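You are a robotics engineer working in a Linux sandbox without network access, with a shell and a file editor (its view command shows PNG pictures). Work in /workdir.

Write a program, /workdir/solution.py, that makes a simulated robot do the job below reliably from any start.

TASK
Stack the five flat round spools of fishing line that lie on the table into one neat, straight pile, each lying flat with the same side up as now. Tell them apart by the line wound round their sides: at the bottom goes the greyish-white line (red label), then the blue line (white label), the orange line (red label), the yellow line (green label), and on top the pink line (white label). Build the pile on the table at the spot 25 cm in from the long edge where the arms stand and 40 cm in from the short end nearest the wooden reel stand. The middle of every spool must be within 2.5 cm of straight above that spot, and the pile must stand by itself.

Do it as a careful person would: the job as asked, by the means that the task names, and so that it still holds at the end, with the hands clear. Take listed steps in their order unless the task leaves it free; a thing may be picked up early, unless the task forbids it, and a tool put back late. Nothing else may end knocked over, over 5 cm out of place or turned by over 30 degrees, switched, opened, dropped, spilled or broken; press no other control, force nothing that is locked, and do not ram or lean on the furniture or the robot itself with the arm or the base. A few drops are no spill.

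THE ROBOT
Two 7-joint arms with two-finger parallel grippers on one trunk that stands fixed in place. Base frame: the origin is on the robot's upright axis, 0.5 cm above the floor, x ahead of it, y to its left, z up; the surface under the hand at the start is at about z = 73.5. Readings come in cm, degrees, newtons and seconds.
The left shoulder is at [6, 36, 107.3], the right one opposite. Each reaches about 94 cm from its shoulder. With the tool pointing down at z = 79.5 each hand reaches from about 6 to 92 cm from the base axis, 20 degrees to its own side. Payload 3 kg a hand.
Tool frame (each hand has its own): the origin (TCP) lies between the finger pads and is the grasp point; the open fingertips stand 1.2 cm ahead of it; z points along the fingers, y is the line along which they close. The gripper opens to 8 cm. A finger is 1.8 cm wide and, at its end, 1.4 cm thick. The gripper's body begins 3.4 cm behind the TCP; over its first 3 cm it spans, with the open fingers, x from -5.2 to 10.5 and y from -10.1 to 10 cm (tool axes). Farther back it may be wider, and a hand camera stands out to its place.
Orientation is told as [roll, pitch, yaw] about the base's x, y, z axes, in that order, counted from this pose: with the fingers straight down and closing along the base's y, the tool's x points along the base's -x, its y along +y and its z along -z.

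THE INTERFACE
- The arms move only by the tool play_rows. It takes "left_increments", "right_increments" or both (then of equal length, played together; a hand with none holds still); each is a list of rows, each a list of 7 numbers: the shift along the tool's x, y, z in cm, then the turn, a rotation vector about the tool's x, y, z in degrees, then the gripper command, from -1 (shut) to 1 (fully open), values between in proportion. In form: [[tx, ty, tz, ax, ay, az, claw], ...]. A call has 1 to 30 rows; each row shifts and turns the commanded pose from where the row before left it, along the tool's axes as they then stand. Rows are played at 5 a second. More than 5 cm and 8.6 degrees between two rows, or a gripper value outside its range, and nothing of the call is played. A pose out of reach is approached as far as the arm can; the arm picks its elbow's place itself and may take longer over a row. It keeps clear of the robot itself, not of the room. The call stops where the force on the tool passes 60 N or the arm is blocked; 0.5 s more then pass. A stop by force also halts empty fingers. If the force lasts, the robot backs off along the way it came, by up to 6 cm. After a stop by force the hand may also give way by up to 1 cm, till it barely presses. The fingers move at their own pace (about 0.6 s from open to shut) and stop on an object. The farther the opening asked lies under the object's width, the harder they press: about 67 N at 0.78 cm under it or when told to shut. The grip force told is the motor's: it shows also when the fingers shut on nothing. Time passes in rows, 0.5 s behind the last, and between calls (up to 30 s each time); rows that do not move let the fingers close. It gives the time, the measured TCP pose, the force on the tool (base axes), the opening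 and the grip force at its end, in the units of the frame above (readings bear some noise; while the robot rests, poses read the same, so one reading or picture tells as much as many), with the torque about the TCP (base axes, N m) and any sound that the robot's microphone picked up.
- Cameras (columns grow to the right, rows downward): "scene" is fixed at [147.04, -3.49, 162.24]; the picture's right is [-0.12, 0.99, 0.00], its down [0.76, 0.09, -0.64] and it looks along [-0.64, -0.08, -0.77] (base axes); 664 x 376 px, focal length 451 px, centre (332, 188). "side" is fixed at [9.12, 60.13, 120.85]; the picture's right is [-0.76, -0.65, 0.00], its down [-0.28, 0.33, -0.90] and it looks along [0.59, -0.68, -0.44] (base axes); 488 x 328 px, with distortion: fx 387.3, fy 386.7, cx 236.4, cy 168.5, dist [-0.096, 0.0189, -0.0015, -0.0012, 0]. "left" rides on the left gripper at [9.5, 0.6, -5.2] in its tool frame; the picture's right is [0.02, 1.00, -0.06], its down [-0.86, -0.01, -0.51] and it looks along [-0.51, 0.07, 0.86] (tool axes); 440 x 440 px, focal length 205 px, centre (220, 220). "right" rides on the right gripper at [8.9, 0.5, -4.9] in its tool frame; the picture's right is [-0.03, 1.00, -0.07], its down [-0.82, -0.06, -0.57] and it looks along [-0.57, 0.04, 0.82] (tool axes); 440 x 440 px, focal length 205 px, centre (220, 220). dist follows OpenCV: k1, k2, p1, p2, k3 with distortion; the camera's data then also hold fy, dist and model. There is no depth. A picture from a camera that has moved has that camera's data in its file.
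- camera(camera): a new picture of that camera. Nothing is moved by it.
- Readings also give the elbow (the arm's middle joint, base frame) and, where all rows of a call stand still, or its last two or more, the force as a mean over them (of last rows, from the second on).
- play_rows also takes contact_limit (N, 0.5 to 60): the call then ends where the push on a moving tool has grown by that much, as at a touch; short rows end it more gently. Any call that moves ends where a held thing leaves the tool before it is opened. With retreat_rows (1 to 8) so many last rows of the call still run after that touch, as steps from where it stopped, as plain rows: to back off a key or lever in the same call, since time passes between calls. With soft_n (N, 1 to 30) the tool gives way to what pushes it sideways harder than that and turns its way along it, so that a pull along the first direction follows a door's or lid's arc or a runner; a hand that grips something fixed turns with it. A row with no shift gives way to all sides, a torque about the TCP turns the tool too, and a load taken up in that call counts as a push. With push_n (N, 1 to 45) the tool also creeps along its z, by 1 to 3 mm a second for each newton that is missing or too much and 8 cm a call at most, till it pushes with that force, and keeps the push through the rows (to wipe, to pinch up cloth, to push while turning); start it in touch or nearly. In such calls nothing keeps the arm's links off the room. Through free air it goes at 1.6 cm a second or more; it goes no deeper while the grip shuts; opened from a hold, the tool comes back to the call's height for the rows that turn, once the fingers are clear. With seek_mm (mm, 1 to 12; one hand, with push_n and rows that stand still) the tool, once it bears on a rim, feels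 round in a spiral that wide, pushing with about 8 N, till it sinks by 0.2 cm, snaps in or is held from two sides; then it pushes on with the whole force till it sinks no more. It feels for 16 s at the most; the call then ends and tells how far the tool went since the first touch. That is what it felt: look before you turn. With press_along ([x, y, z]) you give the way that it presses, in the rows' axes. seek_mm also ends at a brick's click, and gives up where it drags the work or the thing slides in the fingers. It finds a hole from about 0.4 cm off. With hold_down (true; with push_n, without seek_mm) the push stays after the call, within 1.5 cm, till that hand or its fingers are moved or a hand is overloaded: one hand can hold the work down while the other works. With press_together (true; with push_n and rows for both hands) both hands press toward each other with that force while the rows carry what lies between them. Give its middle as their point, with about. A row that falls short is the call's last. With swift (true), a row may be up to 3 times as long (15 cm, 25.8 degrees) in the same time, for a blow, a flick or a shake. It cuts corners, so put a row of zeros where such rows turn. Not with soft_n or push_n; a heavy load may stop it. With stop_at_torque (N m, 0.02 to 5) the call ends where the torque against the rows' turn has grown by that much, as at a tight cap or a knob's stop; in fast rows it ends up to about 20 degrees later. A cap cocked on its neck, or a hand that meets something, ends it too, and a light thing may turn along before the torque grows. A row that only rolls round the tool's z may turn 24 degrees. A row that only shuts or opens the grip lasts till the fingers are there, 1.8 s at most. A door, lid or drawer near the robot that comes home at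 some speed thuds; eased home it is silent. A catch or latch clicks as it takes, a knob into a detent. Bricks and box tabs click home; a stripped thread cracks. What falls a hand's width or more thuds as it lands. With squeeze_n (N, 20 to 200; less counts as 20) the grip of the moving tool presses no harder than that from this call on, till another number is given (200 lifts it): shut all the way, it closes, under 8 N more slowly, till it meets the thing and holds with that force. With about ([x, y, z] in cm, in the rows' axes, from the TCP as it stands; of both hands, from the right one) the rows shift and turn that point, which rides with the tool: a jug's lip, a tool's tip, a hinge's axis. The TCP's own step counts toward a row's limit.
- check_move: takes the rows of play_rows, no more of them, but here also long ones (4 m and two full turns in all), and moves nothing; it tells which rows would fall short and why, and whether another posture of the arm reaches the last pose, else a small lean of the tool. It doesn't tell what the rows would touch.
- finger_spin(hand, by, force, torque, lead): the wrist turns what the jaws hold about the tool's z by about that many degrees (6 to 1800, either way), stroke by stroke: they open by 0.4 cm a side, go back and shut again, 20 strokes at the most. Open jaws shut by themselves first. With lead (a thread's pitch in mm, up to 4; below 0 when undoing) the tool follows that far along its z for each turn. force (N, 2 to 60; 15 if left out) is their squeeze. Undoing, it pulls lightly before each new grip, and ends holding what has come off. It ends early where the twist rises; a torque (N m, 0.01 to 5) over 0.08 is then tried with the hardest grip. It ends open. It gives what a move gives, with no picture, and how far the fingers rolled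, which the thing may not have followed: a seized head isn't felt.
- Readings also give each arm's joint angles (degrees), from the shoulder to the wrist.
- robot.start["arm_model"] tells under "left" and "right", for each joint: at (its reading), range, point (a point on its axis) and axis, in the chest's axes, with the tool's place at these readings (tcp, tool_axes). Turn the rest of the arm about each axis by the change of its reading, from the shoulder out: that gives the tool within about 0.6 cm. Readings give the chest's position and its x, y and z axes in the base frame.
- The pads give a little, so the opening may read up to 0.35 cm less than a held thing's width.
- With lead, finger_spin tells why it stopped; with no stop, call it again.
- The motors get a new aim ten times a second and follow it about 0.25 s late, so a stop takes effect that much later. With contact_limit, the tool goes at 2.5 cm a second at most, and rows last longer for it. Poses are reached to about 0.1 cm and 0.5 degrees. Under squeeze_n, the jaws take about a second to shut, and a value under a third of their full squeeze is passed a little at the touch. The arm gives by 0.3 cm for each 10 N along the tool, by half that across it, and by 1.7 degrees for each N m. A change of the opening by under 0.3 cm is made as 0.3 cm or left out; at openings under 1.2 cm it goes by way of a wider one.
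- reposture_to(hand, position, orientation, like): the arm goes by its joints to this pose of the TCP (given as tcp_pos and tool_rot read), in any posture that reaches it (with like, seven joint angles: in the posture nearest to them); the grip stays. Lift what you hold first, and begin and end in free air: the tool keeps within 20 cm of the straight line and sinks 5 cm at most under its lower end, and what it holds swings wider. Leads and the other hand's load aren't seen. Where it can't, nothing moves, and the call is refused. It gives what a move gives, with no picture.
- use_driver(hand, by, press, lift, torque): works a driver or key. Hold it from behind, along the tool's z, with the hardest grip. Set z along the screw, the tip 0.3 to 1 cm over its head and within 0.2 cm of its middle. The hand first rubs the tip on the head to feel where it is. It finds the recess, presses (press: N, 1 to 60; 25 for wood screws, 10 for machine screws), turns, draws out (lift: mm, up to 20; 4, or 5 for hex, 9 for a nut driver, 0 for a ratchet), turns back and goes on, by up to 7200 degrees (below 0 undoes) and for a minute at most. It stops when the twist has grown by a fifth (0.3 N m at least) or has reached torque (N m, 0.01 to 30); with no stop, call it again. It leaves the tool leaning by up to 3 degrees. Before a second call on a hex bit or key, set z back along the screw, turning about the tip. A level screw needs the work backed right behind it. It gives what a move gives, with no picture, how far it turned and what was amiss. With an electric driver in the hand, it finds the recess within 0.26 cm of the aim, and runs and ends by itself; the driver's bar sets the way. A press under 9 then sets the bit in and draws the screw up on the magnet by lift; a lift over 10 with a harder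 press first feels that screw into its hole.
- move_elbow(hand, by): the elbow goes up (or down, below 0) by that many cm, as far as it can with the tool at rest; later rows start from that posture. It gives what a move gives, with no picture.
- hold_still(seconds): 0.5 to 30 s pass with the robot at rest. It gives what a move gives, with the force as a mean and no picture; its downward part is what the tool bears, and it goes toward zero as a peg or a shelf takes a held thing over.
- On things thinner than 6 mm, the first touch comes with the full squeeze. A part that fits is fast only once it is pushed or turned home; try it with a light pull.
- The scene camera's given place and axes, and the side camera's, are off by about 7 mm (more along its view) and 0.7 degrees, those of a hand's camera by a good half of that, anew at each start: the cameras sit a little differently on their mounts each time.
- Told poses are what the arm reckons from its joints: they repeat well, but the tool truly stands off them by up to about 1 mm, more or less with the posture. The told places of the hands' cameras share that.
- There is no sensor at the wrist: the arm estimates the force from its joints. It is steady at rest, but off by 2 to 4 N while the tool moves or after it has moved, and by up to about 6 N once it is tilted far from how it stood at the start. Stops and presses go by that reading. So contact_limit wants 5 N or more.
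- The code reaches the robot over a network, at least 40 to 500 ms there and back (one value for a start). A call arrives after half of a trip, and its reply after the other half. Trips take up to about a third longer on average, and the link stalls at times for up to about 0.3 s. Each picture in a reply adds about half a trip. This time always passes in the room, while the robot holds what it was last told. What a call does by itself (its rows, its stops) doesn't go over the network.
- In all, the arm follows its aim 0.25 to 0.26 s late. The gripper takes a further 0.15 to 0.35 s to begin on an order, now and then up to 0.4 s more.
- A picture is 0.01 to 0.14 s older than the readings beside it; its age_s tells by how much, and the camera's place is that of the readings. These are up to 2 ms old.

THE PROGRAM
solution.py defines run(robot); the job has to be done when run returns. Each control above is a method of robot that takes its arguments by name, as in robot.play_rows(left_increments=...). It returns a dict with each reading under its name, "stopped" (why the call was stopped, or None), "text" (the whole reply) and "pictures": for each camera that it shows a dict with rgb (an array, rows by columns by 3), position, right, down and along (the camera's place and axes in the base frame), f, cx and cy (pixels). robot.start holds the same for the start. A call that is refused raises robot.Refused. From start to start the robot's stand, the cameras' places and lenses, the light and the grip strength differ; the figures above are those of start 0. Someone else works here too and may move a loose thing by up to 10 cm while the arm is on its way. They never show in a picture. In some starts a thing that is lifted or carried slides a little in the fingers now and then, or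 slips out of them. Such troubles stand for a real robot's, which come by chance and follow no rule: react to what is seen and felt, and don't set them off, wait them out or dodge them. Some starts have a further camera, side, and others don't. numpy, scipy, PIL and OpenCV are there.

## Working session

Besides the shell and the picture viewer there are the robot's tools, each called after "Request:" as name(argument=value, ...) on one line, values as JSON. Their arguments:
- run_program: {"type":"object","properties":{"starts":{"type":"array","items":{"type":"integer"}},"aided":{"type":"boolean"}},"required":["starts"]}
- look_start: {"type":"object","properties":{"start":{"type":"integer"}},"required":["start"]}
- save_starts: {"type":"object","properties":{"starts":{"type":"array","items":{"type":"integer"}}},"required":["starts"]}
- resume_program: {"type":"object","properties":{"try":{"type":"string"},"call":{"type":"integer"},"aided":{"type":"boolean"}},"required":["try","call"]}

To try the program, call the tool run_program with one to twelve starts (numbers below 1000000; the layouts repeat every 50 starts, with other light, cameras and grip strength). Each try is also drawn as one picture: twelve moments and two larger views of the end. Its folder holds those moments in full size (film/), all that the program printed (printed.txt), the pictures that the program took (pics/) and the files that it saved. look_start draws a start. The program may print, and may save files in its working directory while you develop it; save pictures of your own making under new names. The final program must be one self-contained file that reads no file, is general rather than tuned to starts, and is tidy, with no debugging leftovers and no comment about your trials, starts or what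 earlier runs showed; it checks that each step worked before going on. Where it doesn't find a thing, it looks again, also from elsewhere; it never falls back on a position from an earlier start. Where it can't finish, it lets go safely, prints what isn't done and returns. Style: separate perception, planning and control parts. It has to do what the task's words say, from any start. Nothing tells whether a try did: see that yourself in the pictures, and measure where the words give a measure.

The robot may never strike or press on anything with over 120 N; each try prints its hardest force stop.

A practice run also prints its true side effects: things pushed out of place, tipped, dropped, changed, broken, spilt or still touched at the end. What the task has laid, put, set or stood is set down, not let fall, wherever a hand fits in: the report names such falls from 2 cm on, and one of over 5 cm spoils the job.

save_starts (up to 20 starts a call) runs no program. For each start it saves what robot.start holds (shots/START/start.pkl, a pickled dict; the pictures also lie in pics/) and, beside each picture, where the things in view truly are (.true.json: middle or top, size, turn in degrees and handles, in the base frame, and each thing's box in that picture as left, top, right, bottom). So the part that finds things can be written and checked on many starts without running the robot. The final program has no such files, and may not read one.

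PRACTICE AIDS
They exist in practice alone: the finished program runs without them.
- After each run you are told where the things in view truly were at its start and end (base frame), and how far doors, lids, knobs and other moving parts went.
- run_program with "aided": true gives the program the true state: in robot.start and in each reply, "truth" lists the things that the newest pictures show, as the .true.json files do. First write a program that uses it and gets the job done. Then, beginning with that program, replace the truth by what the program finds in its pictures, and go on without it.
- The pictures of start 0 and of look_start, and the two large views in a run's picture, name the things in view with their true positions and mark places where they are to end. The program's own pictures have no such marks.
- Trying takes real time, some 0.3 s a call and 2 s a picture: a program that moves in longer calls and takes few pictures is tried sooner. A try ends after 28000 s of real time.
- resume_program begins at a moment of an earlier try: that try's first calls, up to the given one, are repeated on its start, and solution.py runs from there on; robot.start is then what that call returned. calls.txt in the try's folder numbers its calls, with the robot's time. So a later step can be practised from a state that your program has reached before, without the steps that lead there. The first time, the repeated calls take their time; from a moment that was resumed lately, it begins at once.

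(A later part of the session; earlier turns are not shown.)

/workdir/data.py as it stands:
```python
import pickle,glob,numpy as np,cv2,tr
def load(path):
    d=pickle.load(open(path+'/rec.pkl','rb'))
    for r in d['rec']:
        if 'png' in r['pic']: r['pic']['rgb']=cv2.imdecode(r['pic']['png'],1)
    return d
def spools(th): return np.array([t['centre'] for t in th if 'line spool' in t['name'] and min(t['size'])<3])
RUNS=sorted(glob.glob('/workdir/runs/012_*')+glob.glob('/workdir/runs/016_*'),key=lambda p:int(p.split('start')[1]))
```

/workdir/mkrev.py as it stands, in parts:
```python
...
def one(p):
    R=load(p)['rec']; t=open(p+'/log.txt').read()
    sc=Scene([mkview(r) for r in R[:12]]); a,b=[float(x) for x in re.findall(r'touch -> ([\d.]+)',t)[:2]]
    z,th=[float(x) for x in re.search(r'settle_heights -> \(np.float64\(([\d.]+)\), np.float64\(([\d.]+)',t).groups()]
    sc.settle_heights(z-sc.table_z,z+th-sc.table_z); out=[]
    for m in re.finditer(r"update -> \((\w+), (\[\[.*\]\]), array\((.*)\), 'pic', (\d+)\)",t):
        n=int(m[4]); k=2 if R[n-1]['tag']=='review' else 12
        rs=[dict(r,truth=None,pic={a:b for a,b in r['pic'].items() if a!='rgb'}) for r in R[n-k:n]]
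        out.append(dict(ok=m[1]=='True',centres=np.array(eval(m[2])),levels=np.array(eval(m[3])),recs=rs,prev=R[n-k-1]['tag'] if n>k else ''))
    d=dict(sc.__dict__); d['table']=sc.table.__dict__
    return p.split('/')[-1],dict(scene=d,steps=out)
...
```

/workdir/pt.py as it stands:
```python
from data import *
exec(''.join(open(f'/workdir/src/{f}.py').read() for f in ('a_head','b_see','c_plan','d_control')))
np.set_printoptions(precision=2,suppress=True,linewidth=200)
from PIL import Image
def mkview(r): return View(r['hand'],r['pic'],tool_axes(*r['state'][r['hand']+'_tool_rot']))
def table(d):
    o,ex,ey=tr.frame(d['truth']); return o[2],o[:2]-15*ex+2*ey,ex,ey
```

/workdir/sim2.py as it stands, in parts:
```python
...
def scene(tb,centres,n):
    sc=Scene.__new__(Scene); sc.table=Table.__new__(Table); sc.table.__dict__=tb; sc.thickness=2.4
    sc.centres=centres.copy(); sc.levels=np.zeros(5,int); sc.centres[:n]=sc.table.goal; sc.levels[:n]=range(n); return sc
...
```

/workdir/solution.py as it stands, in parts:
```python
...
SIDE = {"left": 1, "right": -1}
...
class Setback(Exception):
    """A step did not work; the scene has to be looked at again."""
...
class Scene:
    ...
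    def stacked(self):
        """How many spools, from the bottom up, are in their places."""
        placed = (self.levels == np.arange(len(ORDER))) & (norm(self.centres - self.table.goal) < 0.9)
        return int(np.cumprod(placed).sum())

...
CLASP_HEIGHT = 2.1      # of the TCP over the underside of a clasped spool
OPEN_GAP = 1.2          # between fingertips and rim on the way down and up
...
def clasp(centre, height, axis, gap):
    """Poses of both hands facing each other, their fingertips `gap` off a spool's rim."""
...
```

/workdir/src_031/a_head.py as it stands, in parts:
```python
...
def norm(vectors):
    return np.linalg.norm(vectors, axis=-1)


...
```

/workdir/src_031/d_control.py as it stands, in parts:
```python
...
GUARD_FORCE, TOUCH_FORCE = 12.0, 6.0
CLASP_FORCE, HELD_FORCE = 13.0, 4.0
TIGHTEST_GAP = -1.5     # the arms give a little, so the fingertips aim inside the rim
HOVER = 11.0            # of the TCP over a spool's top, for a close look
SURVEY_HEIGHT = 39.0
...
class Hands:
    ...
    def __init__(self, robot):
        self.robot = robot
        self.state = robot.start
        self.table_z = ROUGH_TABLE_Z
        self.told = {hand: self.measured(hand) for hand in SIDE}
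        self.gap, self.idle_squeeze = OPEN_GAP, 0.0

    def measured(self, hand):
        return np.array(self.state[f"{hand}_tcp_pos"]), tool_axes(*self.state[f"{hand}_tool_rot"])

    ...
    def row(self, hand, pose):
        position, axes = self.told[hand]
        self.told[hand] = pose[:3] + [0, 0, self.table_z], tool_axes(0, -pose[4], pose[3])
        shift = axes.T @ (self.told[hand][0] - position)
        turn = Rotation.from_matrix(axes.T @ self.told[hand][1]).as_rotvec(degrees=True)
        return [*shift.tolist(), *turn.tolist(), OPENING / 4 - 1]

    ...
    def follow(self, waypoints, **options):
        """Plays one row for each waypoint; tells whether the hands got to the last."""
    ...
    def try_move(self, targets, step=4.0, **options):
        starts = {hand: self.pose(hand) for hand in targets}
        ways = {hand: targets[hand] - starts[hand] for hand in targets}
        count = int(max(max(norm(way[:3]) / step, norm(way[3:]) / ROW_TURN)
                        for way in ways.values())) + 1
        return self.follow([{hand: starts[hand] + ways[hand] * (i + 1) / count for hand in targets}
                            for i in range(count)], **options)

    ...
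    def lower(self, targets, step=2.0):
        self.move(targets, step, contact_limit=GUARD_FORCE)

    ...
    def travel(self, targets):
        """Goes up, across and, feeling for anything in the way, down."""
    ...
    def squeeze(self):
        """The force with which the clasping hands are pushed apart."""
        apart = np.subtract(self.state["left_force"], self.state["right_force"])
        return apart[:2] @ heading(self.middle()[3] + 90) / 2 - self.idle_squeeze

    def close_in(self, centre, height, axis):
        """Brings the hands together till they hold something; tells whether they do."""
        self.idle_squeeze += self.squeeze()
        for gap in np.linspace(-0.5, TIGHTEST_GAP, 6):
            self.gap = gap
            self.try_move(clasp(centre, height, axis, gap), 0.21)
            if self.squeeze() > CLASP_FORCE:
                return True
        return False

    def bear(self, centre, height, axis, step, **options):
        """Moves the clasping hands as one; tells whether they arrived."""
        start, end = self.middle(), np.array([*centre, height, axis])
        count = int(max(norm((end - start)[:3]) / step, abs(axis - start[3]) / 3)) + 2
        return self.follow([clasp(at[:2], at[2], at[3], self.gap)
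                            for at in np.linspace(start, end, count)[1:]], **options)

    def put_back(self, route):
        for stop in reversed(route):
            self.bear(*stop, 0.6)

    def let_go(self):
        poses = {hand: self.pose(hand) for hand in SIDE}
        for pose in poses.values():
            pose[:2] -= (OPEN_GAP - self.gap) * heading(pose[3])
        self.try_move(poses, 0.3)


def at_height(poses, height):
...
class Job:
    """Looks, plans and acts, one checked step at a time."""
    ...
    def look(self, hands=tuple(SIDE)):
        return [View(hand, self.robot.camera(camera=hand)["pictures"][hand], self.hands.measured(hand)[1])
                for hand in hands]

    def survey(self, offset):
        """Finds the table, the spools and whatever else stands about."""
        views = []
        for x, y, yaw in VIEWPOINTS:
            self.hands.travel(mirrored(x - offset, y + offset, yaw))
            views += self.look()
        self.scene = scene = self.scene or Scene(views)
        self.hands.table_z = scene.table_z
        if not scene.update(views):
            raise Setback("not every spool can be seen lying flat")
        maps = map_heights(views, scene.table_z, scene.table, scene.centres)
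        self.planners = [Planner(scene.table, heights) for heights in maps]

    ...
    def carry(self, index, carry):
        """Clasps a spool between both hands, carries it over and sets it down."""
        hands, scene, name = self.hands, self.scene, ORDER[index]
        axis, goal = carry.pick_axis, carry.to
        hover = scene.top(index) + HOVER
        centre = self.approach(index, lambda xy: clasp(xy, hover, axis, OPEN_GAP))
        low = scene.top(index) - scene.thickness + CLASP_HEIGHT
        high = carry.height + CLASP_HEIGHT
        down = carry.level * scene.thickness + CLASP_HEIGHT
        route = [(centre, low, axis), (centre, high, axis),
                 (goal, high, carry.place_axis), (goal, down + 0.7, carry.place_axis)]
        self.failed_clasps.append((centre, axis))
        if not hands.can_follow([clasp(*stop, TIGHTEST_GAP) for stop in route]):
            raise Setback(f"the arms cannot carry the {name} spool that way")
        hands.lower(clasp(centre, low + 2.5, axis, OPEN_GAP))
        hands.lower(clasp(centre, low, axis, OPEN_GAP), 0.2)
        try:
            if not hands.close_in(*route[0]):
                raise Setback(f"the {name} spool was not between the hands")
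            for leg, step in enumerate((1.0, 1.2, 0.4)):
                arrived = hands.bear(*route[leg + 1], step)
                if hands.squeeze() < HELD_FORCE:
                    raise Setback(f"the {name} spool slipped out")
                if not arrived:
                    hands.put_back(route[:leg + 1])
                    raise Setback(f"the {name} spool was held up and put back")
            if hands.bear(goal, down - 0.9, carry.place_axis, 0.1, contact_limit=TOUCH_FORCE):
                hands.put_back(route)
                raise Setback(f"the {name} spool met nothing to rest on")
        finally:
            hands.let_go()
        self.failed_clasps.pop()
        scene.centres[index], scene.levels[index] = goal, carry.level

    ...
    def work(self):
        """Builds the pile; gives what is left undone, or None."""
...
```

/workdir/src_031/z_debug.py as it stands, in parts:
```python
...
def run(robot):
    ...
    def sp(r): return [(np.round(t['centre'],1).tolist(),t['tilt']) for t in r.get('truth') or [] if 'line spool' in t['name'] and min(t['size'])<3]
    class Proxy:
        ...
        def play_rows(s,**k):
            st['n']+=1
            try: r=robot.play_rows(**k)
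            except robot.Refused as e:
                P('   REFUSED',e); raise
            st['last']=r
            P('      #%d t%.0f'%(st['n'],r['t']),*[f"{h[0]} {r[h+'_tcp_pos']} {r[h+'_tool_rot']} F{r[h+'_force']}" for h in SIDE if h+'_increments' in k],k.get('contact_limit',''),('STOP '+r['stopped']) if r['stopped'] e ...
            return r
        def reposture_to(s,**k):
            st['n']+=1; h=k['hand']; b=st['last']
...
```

```bash
cd /workdir && grep -E "^> (carry|slide|survey)|update ->|SETBACK" runs/032_start144/log.txt | sed -e 's/np.float64//g; s/np.int64//g; s/array//g' | cut -c1-150 | head -22; grep -h -m3 "6.0 STOP" runs/032_start145/log.txt | tail -1 | cut -c1-700; grep -h "r \[.* 6.0 STOP" runs/032_start145/log.txt | grep " l \[" | cut -c1-175; grep -l "did not meet" runs/*/printed.txt; grep -l "slipped" runs/*/printed.txt
```

```text
> survey 0.0
   update -> (True, [[59.4, 14.4], [61.6, 26.2], [73.4, 17.2], [54.4, -18.4], [67.8, -21.6]], ([0, 0, 0, 0, 0]), 'pic', 12) cpu 1.4
   update -> (True, [[59.6, 14.4], [61.5, 26.1], [73.4, 17.3], [54.4, -18.4], [67.7, -21.6]], ([0, 0, 0, 0, 0]), 'pic', 15) cpu 0.2
> slide 0 Slide(hand='left', yaw=(0), lean=0, offset=([-1.15, -0.96]), to=([57.3 , 12.47]))
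   update -> (True, [[57.4, 12.6], [61.5, 26.1], [73.4, 17.2], [54.4, -18.4], [67.7, -21.6]], ([0, 0, 0, 0, 0]), 'pic', 18) cpu 0.2
> carry 0 Carry(pick_axis=(30), place_axis=(0), height=(1.8), to=([63.83, -1.97]), level=0)
   update -> (True, [[64.3, -2.0], [61.5, 26.1], [73.4, 17.2], [54.4, -18.5], [67.6, -21.6]], ([0, 0, 0, 0, 0]), 'pic', 22) cpu 0.2
> slide 1 Slide(hand='left', yaw=(0), lean=0, offset=([-0.75, -1.3 ]), to=([54.75, 14.41]))
   update -> (True, [[64.3, -2.0], [54.7, 14.4], [73.4, 17.2], [54.4, -18.5], [67.7, -21.6]], ([0, 0, 0, 0, 0]), 'pic', 25) cpu 0.2
> carry 1 Carry(pick_axis=(0), place_axis=(0), height=(4.16999999999999), to=([63.83, -1.97]), level=1)
   update -> (True, [[64.1, -1.7], [64.0, -2.0], [73.4, 17.2], [54.4, -18.5], [67.7, -21.6]], ([0, 1, 0, 0, 0]), 'pic', 29) cpu 0.3
> slide 2 Slide(hand='left', yaw=(-50), lean=0, offset=([-1.48, -0.26]), to=([51.24, 13.29]))
  SETBACK in touch the fingers did not meet the surface
  SETBACK in slide the fingers did not meet the surface
   update -> (True, [[64.1, -1.7], [64.1, -2.0], [64.2, 20.0], [54.4, -18.5], [67.7, -21.6]], ([0, 1, 0, 0, 0]), 'pic', 32) cpu 0.2
> slide 2 Slide(hand='left', yaw=(0), lean=0, offset=([-1.41, -0.51]), to=([52.92, 15.9 ]))
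   update -> (True, [[64.3, -1.7], [64.1, -2.0], [52.7, 15.9], [54.4, -18.5], [67.7, -21.6]], ([0, 1, 0, 0, 0]), 'pic', 35) cpu 0.2
> carry 2 Carry(pick_axis=(-10), place_axis=(0), height=(6.5399999999999805), to=([63.83, -1.97]), level=2)
   update -> (True, [[64.1, -1.7], [64.1, -2.0], [64.0, -1.9], [54.4, -18.5], [67.7, -21.6]], ([0, 1, 2, 0, 0]), 'pic', 39) cpu 0.2
> carry 3 Carry(pick_axis=(0), place_axis=(0), height=(8.909999999999972), to=([63.83, -1.97]), level=3)
   update -> (True, [[64.3, -1.7], [64.1, -2.0], [64.1, -1.7], [64.4, -1.9], [67.7, -21.6]], ([0, 1, 2, 3, 0]), 'pic', 43) cpu 0.2
> slide 4 Slide(hand='right', yaw=(0), lean=0, offset=([-1.48,  0.26]), to=([ 51.45, -18.73]))
      #40 t91 l [60.46, 17.03, 77.32] [-0.1, 0.1, -0.2] F[1.6, 1.2, 1.9] 6.0 STOP stopped in row 13 (left hand): the force on the tool changed by as much as was asked; the commanded pose now lies on the row's line, as far along as the tool got
      #59 t131 l [65.97, 6.38, 75.86] [0.2, -17.6, -90.0] F[0.6, 3.0, 1.4] r [65.7, -3.92, 76.25] [-0.3, -18.0, 89.8] F[0.1, -2.0, 1.0] 6.0 STOP stopped in row 10 (right hand)
      #90 t205 l [65.95, 6.31, 78.2] [-0.3, -17.5, -89.6] F[0.3, 1.0, 0.5] r [65.95, -4.01, 77.95] [0.2, -17.6, 90.1] F[-0.7, -1.6, 1.6] 6.0 STOP stopped in row 11 (right hand
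      #120 t281 l [65.85, 6.38, 80.7] [0.3, -17.8, -89.4] F[-0.4, 3.5, 2.3] r [65.84, -3.93, 80.63] [0.2, -17.8, 89.2] F[-0.1, -2.4, 0.4] 6.0 STOP stopped in row 10 (left hand
      #140 t322 l [66.02, 6.26, 83.1] [-0.1, -17.6, -89.6] F[2.5, 4.0, 1.2] r [65.94, -3.93, 83.06] [0.2, -17.5, 90.0] F[-1.6, -1.1, 1.3] 6.0 STOP stopped in row 10 (right han
      #171 t397 l [65.83, 6.34, 85.25] [0.4, -17.6, -89.6] F[0.5, 2.3, 2.5] r [65.84, -3.99, 85.51] [0.0, -17.5, 89.8] F[0.7, -1.3, -0.6] 6.0 STOP stopped in row 12 (right han
runs/021_start127/printed.txt
runs/025_start122/printed.txt
runs/026_start129/printed.txt
runs/026_start135/printed.txt
runs/029_start129/printed.txt
runs/031_start141/printed.txt
runs/031_start144/printed.txt
runs/031_start147/printed.txt
runs/032_start144/printed.txt
runs/016_start39/printed.txt
runs/016_start9/printed.txt
runs/031_start145/printed.txt
```

View /workdir/runs/031_start147/film.png

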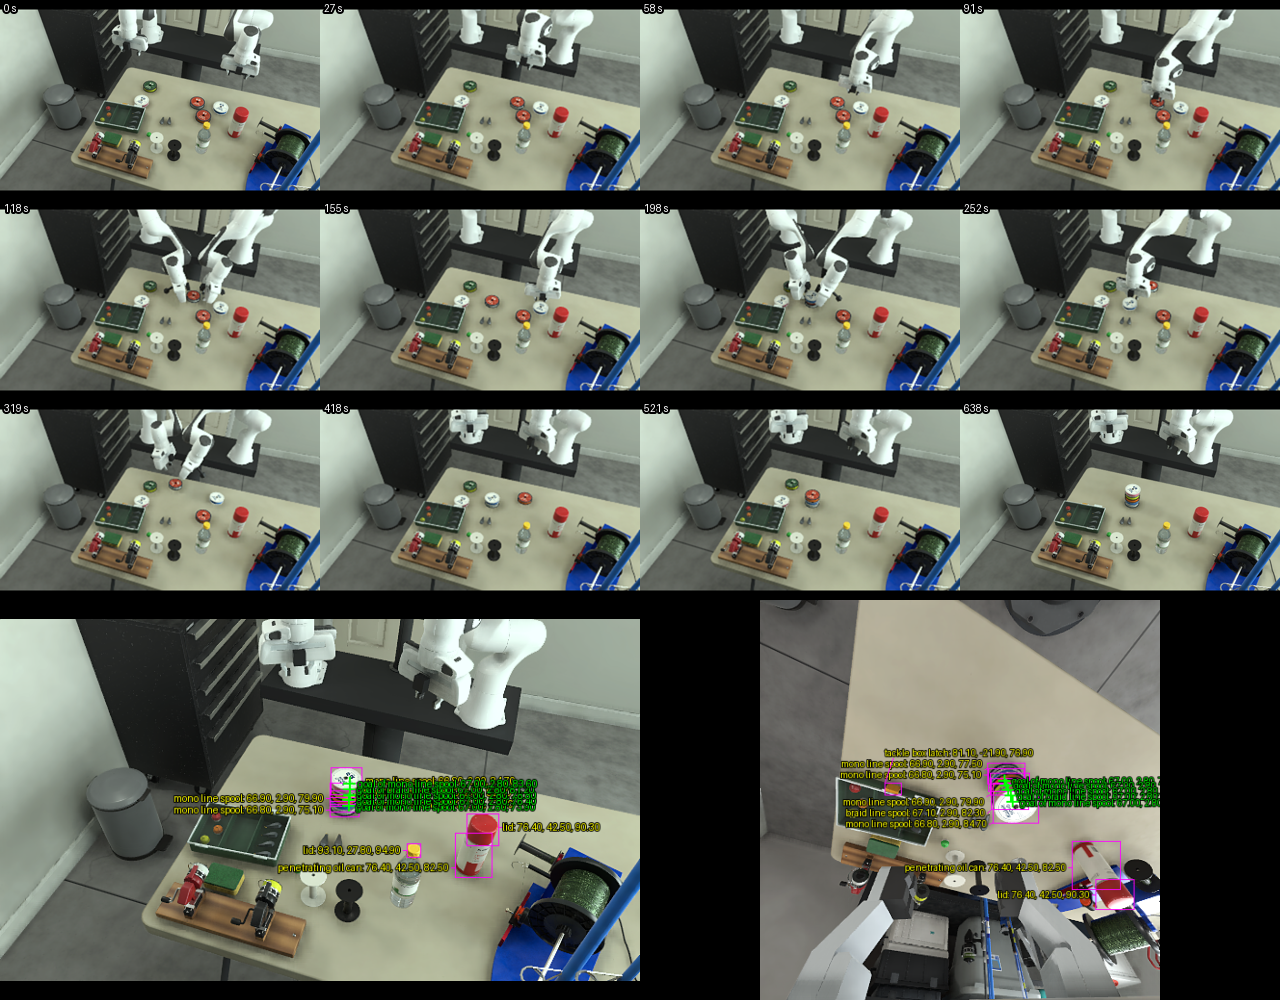

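```bash
cd /workdir
grep -E "STOP|REFUSED" runs/030_start129/log.txt | sed -e 's/.*STOP//' -e 's/row [0-9]*/row N/' | cut -c1-110 | sort | uniq -c; grep -m2 -A3 "^TEXT" runs/030_start129/log.txt | cut -c1-200 | head; grep -A12 -m1 "#21[0-9] " runs/030_start129/log.txt | cut -c1-210
python3 - <<'E'
import re,glob,numpy as np,json
th=[]
for p in sorted(glob.glob('/workdir/runs/0[23]*/log.txt')):
    t=open(p).read(); m=re.search(r'settle_heights -> \(np.float64\(([\d.]+)\), np.float64\(([\d.]+)',t)
    if m: th.append(round(float(m[2]),2))
print(sorted(th),np.mean(th),np.std(th))
S=set()
for p in glob.glob('/workdir/shots/*/pics/*scene*.true.json'):
    d=json.load(open(p)); d=d if isinstance(d,list) else d.get('things',d)
    for t in d:
        if 'line spool' in t['name'] and min(t['size'])<3: S.add(tuple(t['size']))
print(S)
E
```

```text
      1  stopped in row N (left hand): the arm was blocked (arm near the other arm); the commanded pose is now the mea
      3  stopped in row N (left hand): the arm was blocked (hand on something outside); the commanded pose is now the 
     28  stopped in row N (left hand): the force on the tool changed by as much as was asked; the commanded pose now l
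      1  stopped in row N (left hand): the force on the tool passed its limit at 60 N (the readings are from after the
      1  stopped in row N (left hand): the force on the tool passed its limit at 72 N (the readings are from after the
     22  stopped in row N (right hand): the force on the tool changed by as much as was asked; the commanded pose now 
TEXT t: 431.6
left_tcp_pos: [67.62, 6.77, 83.58]
left_tool_rot: [0.0, -18.1, -90.1]
left_force: [-1.3, 0.5, -1.0]
--
TEXT t: 440.9
left_tcp_pos: [66.81, 7.4, 83.63]
left_tool_rot: [-0.1, -17.7, -82.7]
left_force: [-1.0, -1.0, -0.4]
      #210 t638 l [68.24, 5.48, 85.23] [0.0, -17.5, -92.6] F[-0.9, -0.8, -1.1] r [67.73, -4.61, 85.25] [-0.2, -17.6, 86.8] F[-1.5, -0.6, 3.9]  
      #211 t641 l [68.36, 7.65, 84.47] [0.0, -17.5, -92.5] F[-1.6, -1.2, -0.9] r [67.58, -6.8, 84.45] [-0.2, -17.6, 86.8] F[-0.8, -2.3, 3.1]  
      #212 t646 l [67.84, 5.28, 85.18] [-0.1, -17.6, -86.7] F[-0.8, -0.7, 0.5] r [68.2, -4.91, 85.31] [-0.3, -17.5, 92.8] F[-2.2, -1.1, 4.3]  
      #213 t651 l [67.71, 7.36, 83.57] [-0.1, -17.6, -86.7] F[-0.4, -0.6, -1.5] r [68.3, -6.96, 83.62] [-0.3, -17.5, 92.8] F[-2.3, -0.4, 3.2] 6 
> review
      #214 t654 l [67.72, 7.16, 105.2] [-0.1, -17.5, -86.7] F[-0.7, -1.0, -0.9] r [68.22, -6.84, 105.3] [-0.2, -17.5, 92.8] F[-2.2, -0.3, 2.2]  
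      #215 t656 l [59.86, 18.7, 114.34] [0.6, 0.3, -29.8] F[0.6, -1.5, -1.8] r [59.66, -18.16, 114.33] [-0.5, 0.1, 29.6] F[-0.2, 0.1, 0.8]  
   update -> (True, [[67.7, 0.5], [67.7, 0.3], [67.4, -3.2], [68.8, 9.9], [73.0, -18.0]], array([0, 1, 2, 0, 0]), 'pic', 49) cpu 0.2
   take_off -> Carry(pick_axis=np.int64(0), place_axis=np.int64(0), height=np.float64(6.580000000000001), to=array([ 55.83, -17.  ]), level=0) cpu 0.4
> carry 2 Carry(pick_axis=np.int64(0), place_axis=np.int64(0), height=np.float64(6.580000000000001), to=array([ 55.83, -17.  ]), level=0)
      #218 t661 l [67.63, 3.72, 105.19] [-0.2, -17.5, -90.1] F[-1.4, -0.3, -0.8] r [67.49, -10.18, 105.34] [-0.2, -17.5, 89.7] F[-0.5, -1.3, 3.0]  
      #219 t667 l [67.6, 3.82, 93.33] [-0.2, -17.5, -89.9] F[-0.9, -0.1, -0.9] r [67.48, -10.24, 93.39] [-0.2, -17.5, 89.5] F[-1.9, -1.5, 5.0] 12.0 
   close_look -> (np.float64(0.09999999999996056), array([67.4 , -3.11]), 'pic', 51) cpu 0.0
[2.37, 2.37, 2.37, 2.37, 2.37, 2.37, 2.37, 2.38, 2.38, 2.38, 2.38, 2.38, 2.38, 2.38, 2.38, 2.38, 2.38, 2.39, 2.39, 2.39, 2.39, 2.39, 2.39, 2.39, 2.39, 2.39, 2.39, 2.39, 2.4, 2.4, 2.4, 2.4, 2.4, 2.4, 2.4, 2.4, 2.4, 2.4, 2.4, 2.4, 2.41, 2.41, 2.41, 2.41, 2.41, 2.41, 2.42] 2.3906382978723406 0.01327359485998487
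{(9.0, 9.0, 2.4)}
```

```bash
cd /workdir && python3 - <<'E'
import re,glob,numpy as np
for p in sorted(glob.glob('/workdir/runs/02[0156]_*/log.txt')+glob.glob('/workdir/runs/032_*/log.txt')):
    last=None; acts=[]; touched=set(); out=[]; n=0
    for l in open(p):
        m=re.match(r'> (carry|slide|feel_heights) ?(\d?)',l)
        if m: acts.append(m[1][0]+m[2]); n+=1
        if 'SETBACK' in l and acts: acts[-1]=acts[-1][:2]+'!'
        m=re.search(r"update -> \(True, (\[\[.*\]\]),",l)
        if m:
            c=np.array(eval(m[1]))
            if last is not None:
                for i in range(5):
                    d=np.linalg.norm(c[i]-last[i])
                    if d>1.5 and not any(a[1:]==str(i) for a in acts): out.append(f"{i}{'T' if i in touched else ''}:{d:.1f}@{n}{''.join(acts)}")
            touched|={int(a[1]) for a in acts if len(a)==2 and a[1].isdigit()}
            last=c; acts=[]
    if out: print(p.split('/')[-2],*out[:5])
E
```

```text
020_start62 3:8.1@8c3!
021_start127 3:9.8@8s3!
021_start66 1:5.4@1f
025_start119 0:5.9@1f
025_start122 4:9.9@9s4!
025_start123 3:7.3@7c3!
026_start129 2:6.3@5s2!
026_start132 1:8.1@4c1!
026_start135 2:7.4@6s2!
032_start141 1:8.5@1f
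032_start143 0T:1.7@11c3 1T:1.5@12c3 2T:2.2@12c3
032_start144 2:9.6@6s2!
032_start147 1:8.3@1f 1T:38.6@10c4! 2T:17.2@10c4! 3T:9.4@10c4! 4T:26.4@10c4!
```

```bash
cd /workdir && python3 - <<'E'
p='src/d_control.py'; s=open(p).read()
def rep(a,b):
    global s
    assert s.count(a)==1,a
    s=s.replace(a,b)
rep('''HOVER = 11.0 ''','''LAST_STOP = 0.7         # of a carried spool over its place, to check and level it
PLAY = 0.12             # left for errors in height, so that the hands do not press on the pile
HOVER = 11.0 ''')
rep('''        self.gap, self.idle_squeeze = OPEN_GAP, 0.0
''','''        self.gap, self.idle_squeeze = OPEN_GAP, 0.0
        self.seat = np.zeros(2)     # how much too high each hand took hold
''')
rep('''    def close_in(self, centre, height, axis):
''','''    def errors(self):
        return np.array([self.measured(hand)[0] - self.told[hand][0] for hand in SIDE])

    def true_up(self):
        """Has the next move make up for the clasping hands being off centre or off level."""
        errors = self.errors()
        for hand, too_high in zip(SIDE, errors[:, 2] - self.seat):
            position, axes = self.told[hand]
            self.told[hand] = position + [*errors.mean(axis=0)[:2], too_high], axes

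    def close_in(self, centre, height, axis):
''')
rep('''            if self.squeeze() > CLASP_FORCE:
                return True
''','''            if self.squeeze() > CLASP_FORCE:
                self.seat = self.errors()[:, 2]
                return True
''')
rep('''        self.try_move(poses, 0.3)
''','''        self.try_move(poses, 0.3)
        self.seat = np.zeros(2)
''')
rep("(goal, down + 0.7, carry.place_axis)]","(goal, down + LAST_STOP, carry.place_axis)]")
rep('''        hands.lower(clasp(centre, low, axis, OPEN_GAP), 0.2)
''','''        hands.true_up()
        hands.lower(clasp(centre, low, axis, OPEN_GAP), 0.2)
''')
rep('''            if hands.bear(goal, down - 0.9, carry.place_axis, 0.1, contact_limit=TOUCH_FORCE):
                hands.put_back(route)
                raise Setback(f"the {name} spool met nothing to rest on")
''','''            self.look()
            hands.true_up()
            hands.bear(goal, down + PLAY, carry.place_axis, 0.1, contact_limit=TOUCH_FORCE)
''')
open(p,'w').write(s)
p='src/z_debug.py'; s=open(p).read()
rep('''            return r
        def reposture_to''','''            if r.get('truth') and len(k)>1 and 'left_increments' in k and 'right_increments' in k:
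                m=(np.array(r['left_tcp_pos'])+r['right_tcp_pos'])/2; q=[x for x in sp(r) if np.linalg.norm(x[0]-m)<2]
                if q: P('         HELD',q[0])
            return r
        def reposture_to''')
open(p,'w').write(s)
E
cat > exp_ej4.py <<'E'

class Done(Exception): pass
_next_move=next_move
def next_move(planners,scene,avoid):
    if scene.stacked()>=4: raise Done()
    return _next_move(planners,scene,avoid)
def run(robot):
    import io,contextlib
    rng=np.random.default_rng(4); job=Job(robot); h=job.hands; f=open('cycles.txt','w')
    def build():
        try:
            with contextlib.redirect_stdout(io.StringIO()): r=job.work()
            print('gave up',r); return False
        except Done: return True
    def pile():
        P=sorted([[*t['centre'],t['yaw'],t['tilt']] for t in h.state.get('truth') or [] if 'line spool' in t['name'] and min(t['size'])<3 and norm(t['centre'][:2]-g)<5],key=lambda p:p[2])
        return np.array(P)
    def bad(last):
        now=pile(); return len(now)!=4 or np.abs(now[:3,:3]-last[:3,:3]).max()>0.45 or 'passed its limit' in (h.state['stopped'] or '')
    n=0; events=[]; N=110
    while n<N and build():
        g=job.scene.table.goal; down=3*job.scene.thickness+CLASP_HEIGHT; c=job.scene.centres[3]; h.gap=-0.9
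        h.travel(clasp(c,down,0,OPEN_GAP))
        while n<N:
            n+=1; last=pile(); ev=None
            if len(last)!=4: print('pile?',n,events); return
            turn=np.clip((rng.uniform(-15,15)-(last[3,3]-last[2,3])+180)%360-180,-30,30)
            c=last[3,:2]; c2=g+rng.uniform(-.15,.15,2)
            h.true_up(); h.try_move(clasp(c,down,-turn/2,OPEN_GAP))
            h.idle_squeeze+=h.squeeze(); h.true_up()
            h.follow([clasp(c,down,-turn/2,q) for q in (.8,.4,.1)]+[clasp(c,down+.15*u*u,-turn/2,.1+(h.gap-.1)*u) for u in (.25,.5,.75,1)]
                     +[clasp(c,down+z,-turn/2,h.gap) for z in (.3,.6,1)]+[clasp(c+(c2-c)*u,down+1.2,turn*(u-.5),h.gap) for u in np.linspace(0,1,10)]+[clasp(c2,down+z,turn/2,h.gap) for z in (.95,.7)])
            sq=h.squeeze()
            if bad(last): ev='lift'
            c=c2; mid=pile(); low=mid; stop=None
            if not ev:
                h.true_up(); stop=not h.bear(c,down+PLAY,turn/2,0.1,contact_limit=TOUCH_FORCE); low=pile()
                if bad(last): ev='lower'
            h.let_go()
            if not ev and bad(last): ev='release'
            h.gap=np.clip(h.gap-(15-sq)/40,-1.4,-.5)
            print(n,f'F{sq:.0f}{"stop" if stop else ""}',ev,low.tolist(),pile().tolist(),sep=';',file=f,flush=True)
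            if ev:
                events.append(f'{n}{ev}{len(pile())}'); break
    print('cycles',n,'events',*events)
E
cat src/{a_head,b_see,c_plan,d_control}.py exp_ej4.py src/z_debug.py > solution.py && python3 -m py_compile solution.py
```

```text
(no output)
```

Request:
run_program(starts=[129,134,143,147], aided=true)

```text
start 129: the program ran to its end; ended at 1617 s after 595 calls; force stops 0; side effects: the hand isn't clear of line; picture: runs/033_start129/film.png
truly, at the start (base frame, cm): mono line spool middle [61.4, 15.6, 75.5], turned -74.0 degrees; right table end top [83.0, -1.3, 74.3], turned -88.0 degrees; mono line spool middle [61.8, 30.0, 75.5], turned -71.0 degrees; mono line spool middle [72.7, 19.9, 75.5], turned -83.0 degrees; braid line spool middle [60.2, -17.0, 75.5], turned -69.0 degrees; mono line spool middle [73.0, -18.0, 75.5], turned -87.0 degrees; take-up spool middle [73.4, 55.6, 82.7], turned -18.0 degrees; motor shaft middle [74.8, 60.0, 82.7], turned to -0.0 degrees (shut 0.0, open 360.0); tackle box latch middle [82.2, -20.5, 77.5], turned to -0.0 degrees (shut 0.0, open 80.0); lid middle [90.0, 16.0, 95.3], turned -109.0 degrees; line guide middle [82.1, 59.3, 84.5], slid to 0.0 (shut -5.0, open 3.6); small sinker middle [85.4, -12.4, 75.4], turned 6.0 degrees; water bottle middle [90.0, 16.0, 85.0], turned -109.0 degrees; big sinker middle [83.3, -0.7, 75.2], turned -91.0 degrees; big sinker middle [82.0, 3.1, 75.2], turned -85.0 degrees; small sinker middle [89.1, -12.4, 75.4], turned 0.0 degrees
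truly, at the end (base frame, cm): mono line spool middle [67.6, 0.3, 75.5], turned -106.0 degrees; right table end top [83.0, -1.3, 74.3], turned -88.0 degrees; mono line spool middle [67.5, 0.3, 77.9], turned -82.0 degrees; mono line spool middle [67.7, 0.7, 80.3], turned -64.0 degrees; braid line spool middle [67.6, 0.3, 82.7], turned -70.0 degrees; mono line spool middle [73.0, -18.0, 75.5], turned -87.0 degrees; big sinker middle [82.0, 3.1, 75.2], turned -85.0 degrees; big sinker middle [83.3, -0.7, 75.2], turned -91.0 degrees; small sinker middle [85.4, -12.4, 75.4], turned 6.0 degrees; tackle box latch middle [82.2, -20.5, 77.5], turned to -0.0 degrees (shut 0.0, open 80.0); small sinker middle [89.1, -12.4, 75.4], turned 0.0 degrees; water bottle middle [90.0, 16.0, 85.0], turned -109.0 degrees; lid middle [90.0, 16.0, 95.3], turned -109.0 degrees; small sinker middle [92.9, -12.4, 75.4], turned 6.0 degrees; tackle box lid middle [91.3, -20.3, 78.7], turned to -0.0 degrees (shut 0.0, open 115.0); tackle box middle [91.4, -20.5, 76.3], turned -90.0 degrees
truly, parts that move: motor shaft turns from 0 (shut) to 360 (open) degrees: -0 at the start, -0 to -0 on the way, -0 at the end; tackle box latch turns from 0 (shut) to 80 (open) degrees: -0 at the start, -0 to -0 on the way, -0 at the end; line guide slides from -50 (shut) to 36 (open) mm: 0 at the start, 0 to 0 on the way, 0 at the end; tackle box lid turns from 0 (shut) to 115 (open) degrees: -0 at the start, -0 to -0 on the way, -0 at the end; spool axle turns from 0 (shut) to 360 (open) degrees: 0 at the start, 0 to 0 on the way, 0 at the end; counter wheel turns from 0 (shut) to 360 (open) degrees: -0 at the start, -0 to -0 on the way, -0 at the end; shoe lock screw turns from 0 (shut) to 180 (open) degrees: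 0 at the start, 0 to 0 on the way, 0 at the end; counter shoe slides from 0 (shut) to 40 (open) mm: 0 at the start, 0 to 0 on the way, 0 at the end
cycles 110 events

start 134: the program ran to its end; ended at 1286 s after 627 calls; force stops 0; side effects: stock line tipped; picture: runs/033_start134/film.png
truly, at the start (base frame, cm): mono line spool middle [63.1, 14.3, 75.6], turned -92.0 degrees; right table end top [83.7, -3.0, 74.4], turned -90.0 degrees; mono line spool middle [63.2, 29.0, 75.6], turned -108.0 degrees; mono line spool middle [75.0, 18.3, 75.6], turned -88.0 degrees; braid line spool middle [59.6, -20.4, 75.6], turned -78.0 degrees; mono line spool middle [73.1, -19.4, 75.6], turned -72.0 degrees; lid middle [63.0, 51.1, 95.4], turned -110.0 degrees; lid middle [80.7, 40.0, 89.5], turned 141.0 degrees; water bottle middle [63.0, 51.1, 85.0], turned -110.0 degrees; penetrating oil can middle [80.7, 40.0, 82.4], turned 141.0 degrees; tackle box latch middle [80.2, -21.1, 77.4], turned to -0.0 degrees (shut 0.0, open 80.0); small sinker middle [84.3, -13.9, 75.4], turned -1.0 degrees; take-up spool middle [76.6, 54.3, 82.8], turned -20.0 degrees; fishing float middle [82.9, -31.0, 76.2], turned -98.0 degrees; big sinker middle [83.0, 1.6, 75.2], turned -87.0 degrees; tackle box lid middle [88.8, -22.2, 78.5], turned to -0.0 degrees (shut 0.0, open 115.0)
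truly, at the end (base frame, cm): mono line spool middle [68.4, -0.8, 75.6], turned -128.0 degrees; right table end top [83.7, -3.0, 74.4], turned -90.0 degrees; mono line spool middle [68.2, -0.8, 78.0], turned -139.0 degrees; mono line spool middle [62.0, 3.5, 78.1], turned -145.0 degrees; braid line spool middle [67.4, -0.6, 81.7], turned -166.0 degrees; mono line spool middle [65.5, -19.4, 75.6], turned -72.0 degrees; big sinker middle [83.0, 1.6, 75.2], turned -87.0 degrees; big sinker middle [84.0, -2.4, 75.2], turned -92.0 degrees; tackle box latch middle [80.2, -21.1, 77.4], turned to -0.0 degrees (shut 0.0, open 80.0); small sinker middle [84.3, -13.9, 75.4], turned -1.0 degrees; small sinker middle [87.8, -14.3, 75.4], turned -7.0 degrees; fishing float middle [95.8, -6.7, 75.9], turned -104.0 degrees; small sinker middle [91.5, -14.9, 75.4], turned -1.0 degrees; tackle box lid middle [88.8, -22.2, 78.5], turned to -0.0 degrees (shut 0.0, open 115.0); empty spool middle [102.0, -0.1, 79.2], turned -84.0 degrees; empty spool middle [102.2, 10.6, 79.2], turned -86.0 degrees
truly, parts that move: tackle box latch turns from 0 (shut) to 80 (open) degrees: -0 at the start, -0 to -0 on the way, -0 at the end; tackle box lid turns from 0 (shut) to 115 (open) degrees: -0 at the start, -0 to -0 on the way, -0 at the end; line guide slides from -50 (shut) to 36 (open) mm: 0 at the start, 0 to 0 on the way, 0 at the end; spool axle turns from 0 (shut) to 360 (open) degrees: 0 at the start, 0 to 0 on the way, 0 at the end; motor shaft turns from 0 (shut) to 360 (open) degrees: -0 at the start, -0 to -0 on the way, -0 at the end; counter wheel turns from 0 (shut) to 360 (open) degrees: -0 at the start, -0 to -0 on the way, -0 at the end; counter shoe slides from 0 (shut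) to 40 (open) mm: 0 at the start, 0 to 0 on the way, 0 at the end
gave up not on the pile: orange, yellow, pink (the yellow spool has moved)
cycles 59 events 59release3

start 143: the program ran to its end; ended at 1708 s after 724 calls; force stops 0; side effects: the hand isn't clear of line; picture: runs/033_start143/film.png
truly, at the start (base frame, cm): mono line spool middle [58.1, 4.9, 75.1], turned -84.0 degrees; right table end top [75.2, -16.4, 73.9], turned -97.0 degrees; mono line spool middle [59.1, 15.5, 75.1], turned -85.0 degrees; mono line spool middle [69.9, 5.6, 75.1], turned -113.0 degrees; braid line spool middle [48.4, -29.7, 75.1], turned -81.0 degrees; mono line spool middle [64.2, -30.4, 75.1], turned -82.0 degrees; lid middle [47.7, 32.4, 94.9], turned -165.0 degrees; lid middle [88.6, 6.9, 89.5], turned -56.0 degrees; water bottle middle [47.7, 32.4, 84.5], turned -165.0 degrees; penetrating oil can middle [88.6, 6.9, 82.1], turned -56.0 degrees; big sinker middle [75.0, -11.8, 74.8], turned -93.0 degrees; take-up spool middle [74.7, 41.3, 82.3], turned -27.0 degrees; big sinker middle [75.6, -15.8, 74.8], turned -99.0 degrees; tackle box latch middle [72.1, -35.7, 77.0], turned to -0.0 degrees (shut 0.0, open 80.0); line guide middle [83.9, 43.5, 84.0], slid to 0.0 (shut -5.0, open 3.6); shoe lock screw middle [91.3, 34.3, 77.6], turned to 0.0 degrees (shut 0.0, open 180.0)
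truly, at the end (base frame, cm): mono line spool middle [60.2, -12.6, 75.1], turned -103.0 degrees; right table end top [75.2, -16.4, 73.9], turned -97.0 degrees; mono line spool middle [60.2, -12.5, 77.5], turned -96.0 degrees; mono line spool middle [60.2, -12.7, 79.9], turned -86.0 degrees; braid line spool middle [60.2, -12.6, 82.3], turned -88.0 degrees; mono line spool middle [64.2, -30.4, 75.1], turned -82.0 degrees; big sinker middle [75.6, -15.8, 74.8], turned -99.0 degrees; big sinker middle [75.0, -11.8, 74.8], turned -93.0 degrees; small sinker middle [76.2, -28.0, 75.0], turned 1.0 degrees; tackle box latch middle [72.1, -35.7, 77.0], turned to -0.0 degrees (shut 0.0, open 80.0); small sinker middle [79.9, -28.3, 75.0], turned -4.0 degrees; small sinker middle [83.7, -28.8, 75.0], turned 2.0 degrees; tackle box lid middle [81.3, -36.6, 78.2], turned to -0.0 degrees (shut 0.0, open 115.0); tackle box middle [81.3, -36.7, 75.9], turned -97.0 degrees; fishing float middle [88.2, -21.8, 75.3], turned -76.0 degrees; small sinker middle [87.3, -29.2, 75.0], turned -11.0 degrees
truly, parts that move: tackle box latch turns from 0 (shut) to 80 (open) degrees: -0 at the start, -0 to -0 on the way, -0 at the end; line guide slides from -50 (shut) to 36 (open) mm: 0 at the start, 0 to 0 on the way, 0 at the end; shoe lock screw turns from 0 (shut) to 180 (open) degrees: 0 at the start, 0 to 0 on the way, 0 at the end; tackle box lid turns from 0 (shut) to 115 (open) degrees: -0 at the start, -0 to -0 on the way, -0 at the end; motor shaft turns from 0 (shut) to 360 (open) degrees: -0 at the start, -0 to -0 on the way, -0 at the end; spool axle turns from 0 (shut) to 360 (open) degrees: 0 at the start, 0 to 0 on the way, 0 at the end; counter wheel turns from 0 (shut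) to 360 (open) degrees: -0 at the start, -0 to -0 on the way, -0 at the end; reset button slides from 0 (shut) to 3 (open) mm: -0 at the start, -0 to -0 on the way, -0 at the end
cycles 110 events

start 147: the program ran to its end; ended at 1285 s after 582 calls; force stops 0; side effects: line tipped; line was dropped, not set down; picture: runs/033_start147/film.png
truly, at the start (base frame, cm): mono line spool middle [62.4, 17.8, 75.1], turned -91.0 degrees; right table end top [82.1, 1.6, 73.9], turned -87.0 degrees; mono line spool middle [61.4, 31.9, 75.1], turned -99.0 degrees; mono line spool middle [71.7, 23.7, 75.1], turned -99.0 degrees; braid line spool middle [59.2, -14.7, 75.1], turned -104.0 degrees; mono line spool middle [73.3, -14.6, 75.1], turned -102.0 degrees; lid middle [76.4, 42.5, 90.3], turned 146.0 degrees; penetrating oil can middle [76.4, 42.5, 82.5], turned 146.0 degrees; tackle box latch middle [81.1, -21.9, 76.9], turned to -0.0 degrees (shut 0.0, open 80.0); take-up spool middle [72.0, 58.4, 82.3], turned -17.0 degrees; small sinker middle [83.1, -13.9, 74.9], turned 14.0 degrees; tackle box lid middle [89.7, -20.6, 78.0], turned to -0.0 degrees (shut 0.0, open 115.0); motor shaft middle [73.4, 62.8, 82.3], turned to -0.0 degrees (shut 0.0, open 360.0); fishing float middle [86.3, -30.7, 75.8], turned -83.0 degrees; small sinker middle [86.6, -13.4, 74.9], turned 8.0 degrees; tackle box middle [89.8, -20.8, 75.8], turned -83.0 degrees
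truly, at the end (base frame, cm): mono line spool middle [66.6, 2.9, 75.1], turned -111.0 degrees; right table end top [82.1, 1.6, 73.9], turned -87.0 degrees; mono line spool middle [66.5, 2.8, 77.5], turned -126.0 degrees; mono line spool middle [66.5, 3.3, 79.9], turned -107.0 degrees; braid line spool middle [56.5, -16.5, 75.1], turned -42.0 degrees; mono line spool middle [72.5, -17.5, 75.1], turned -92.0 degrees; tackle box latch middle [81.2, -22.0, 76.9], turned to -0.0 degrees (shut 0.0, open 80.0); small sinker middle [83.2, -13.9, 74.9], turned 14.0 degrees; big sinker middle [82.5, 2.2, 74.7], turned -89.0 degrees; small sinker middle [86.6, -13.4, 74.9], turned 8.0 degrees; fishing float middle [86.3, -30.8, 75.8], turned -83.0 degrees; big sinker middle [81.2, 6.1, 74.7], turned -83.0 degrees; tackle box lid middle [89.8, -20.7, 78.0], turned to -0.0 degrees (shut 0.0, open 115.0); tackle box middle [89.9, -20.9, 75.8], turned -83.0 degrees; small sinker middle [90.3, -13.0, 74.9], turned 14.0 degrees; fishing float middle [90.5, -27.9, 75.8], turned -83.0 degrees
truly, parts that move: tackle box latch turns from 0 (shut) to 80 (open) degrees: -0 at the start, -0 to -0 on the way, -0 at the end; tackle box lid turns from 0 (shut) to 115 (open) degrees: -0 at the start, -0 to -0 on the way, -0 at the end; motor shaft turns from 0 (shut) to 360 (open) degrees: -0 at the start, -0 to -0 on the way, -0 at the end; line guide slides from -50 (shut) to 36 (open) mm: 0 at the start, 0 to 0 on the way, 0 at the end; spool axle turns from 0 (shut) to 360 (open) degrees: 0 at the start, 0 to 0 on the way, 0 at the end; shoe lock screw turns from 0 (shut) to 180 (open) degrees: 0 at the start, 0 to 0 on the way, 0 at the end; counter wheel turns from 0 (shut) to 360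 (open) degrees: -0 at the start, -0 to -0 on the way, -0 at the end
gave up not on the pile: yellow, pink (the yellow spool has moved)
cycles 63 events 63lift3
```

```bash
cd /workdir; python3 - <<'E'
import glob,numpy as np,collections
np.set_printoptions(precision=2,suppress=True,linewidth=200)
for p in sorted(glob.glob('runs/033_*/cycles.txt')):
    R=[l.strip().split(';') for l in open(p)]
    G=[];T=[];S=[];E=[]
    for n,m,ev,a,b in R:
        a=np.array(eval(a)); b=np.array(eval(b))
        if ev=='None': G.append(round(a[3,2]-a[2,2]-2.4,1)); T.append(a[3,4]); S.append(np.linalg.norm(b[3,:2]-a[3,:2]))
    print(p[5:18],'gap',sorted(collections.Counter(map(float,G)).items()),'tilt',sorted(collections.Counter(map(int,T)).items()),'shift',np.percentile(S,[50,90,100]),'stops',sum('stop' in r[1] for r in R),'sq',np.percentile([float(r[1][1:].replace('stop','')) for r in R],[0,50,100]))
    if R[-1][2]!='None':
        for n,m,ev,a,b in R[-3:]: print('   ',n,m,ev,np.array(eval(a))[2:].tolist(),np.array(eval(b))[2:].tolist())
E
grep -h -B1 "HELD" runs/033_start1*/log.txt | grep -A1 " 6.0 " | grep HELD | awk '{print $4,$5}' | sort | uniq -c | awk '{printf "%s ", $0}' | tr -s ' '
```

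```text
033_start129/ gap [(-0.0, 1), (0.1, 42), (0.2, 63), (0.3, 3), (0.7, 1)] tilt [(0, 47), (1, 59), (2, 3), (5, 1)] shift [0.22 0.32 0.4 ] stops 0 sq [11. 15. 19.]
033_start134/ gap [(-0.0, 18), (0.1, 35), (0.2, 5)] tilt [(0, 30), (1, 25), (2, 3)] shift [0.22 0.3  0.32] stops 0 sq [11. 15. 18.]
    57 F14 None [[68.4, -0.6, 80.4, -125.0, 0.0], [68.5, -0.8, 82.8, -120.0, 0.0]] [[68.4, -0.6, 80.4, -125.0, 0.0], [68.4, -0.8, 82.8, -119.0, 0.0]]
    58 F13 None [[68.4, -0.6, 80.4, -126.0, 0.0], [68.6, -0.8, 82.8, -123.0, 1.0]] [[68.4, -0.6, 80.4, -126.0, 0.0], [68.4, -0.8, 82.8, -122.0, 0.0]]
    59 F14 release [[68.4, -0.6, 80.4, -126.0, 0.0], [68.5, -0.9, 82.8, -139.0, 1.0]] [[67.4, -0.6, 81.7, -166.0, 19.0]]
033_start143/ gap [(-0.0, 29), (0.1, 74), (0.2, 7)] tilt [(0, 43), (1, 61), (2, 6)] shift [0.2 0.3 0.4] stops 1 sq [11. 15. 19.]
033_start147/ gap [(-0.0, 6), (0.1, 40), (0.2, 15), (0.3, 1)] tilt [(0, 25), (1, 36), (4, 1)] shift [0.22 0.31 0.61] stops 0 sq [ 0. 15. 18.]
    61 F15 None [[66.4, 3.2, 79.9, -106.0, 0.0], [66.7, 3.0, 82.4, -93.0, 0.0]] [[66.4, 3.2, 79.9, -106.0, 0.0], [66.4, 3.1, 82.3, -95.0, 0.0]]
    62 F14 None [[66.4, 3.2, 79.9, -106.0, 0.0], [66.9, 2.8, 82.4, -117.0, 0.0]] [[66.4, 3.2, 79.9, -106.0, 0.0], [66.7, 2.8, 82.3, -117.0, 0.0]]
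    63 F-0 lift [[66.5, 3.3, 79.9, -107.0, 0.0]] [[66.5, 3.3, 79.9, -107.0, 0.0]]
 1 75.2], 0) 1 75.2], 1) 2 75.7], 1) 1 77.6], 0) 1 77.6], 1) 1 78.0], 1) 1 78.1], 1) 1 80.0], 1) 1 80.2], 2) 1 80.5], 0) 1 80.5], 2) 11 82.3], 0) 24 82.3], 1) 48 82.4], 0) 62 82.4], 1) 5 82.4], 2) 9 82.5], 0) 13 82.5], 1) 1 82.5], 2) 1 82.6], 4) 35 82.8], 0) 27 82.8], 1) 37 82.9], 0) 57 82.9], 1) 5 82.9], 2) 7 83.0], 0) 1 83.0], 1) 1 83.0], 2) 1 83.4], 5) 
```

```bash
cd /workdir && cat > hov.py <<'E'
from pt import *
ims=[]
for s in (134,147):
    R=load(f'runs/033_start{s}')['rec']; row=[]
    for k in range(4):
        rs=[r for r in R if r['tag']==f'carry{k}']
        rs=[r for r in rs if r['state']['left_force'][1]>5]
        row.append(rs[0 if s==134 else 1]['pic']['rgb'][:330,60:380])
    ims.append(np.hstack(row))
Image.fromarray(np.vstack(ims)).save('hov.png')
E
python3 hov.py
```

```text
(no output)
```

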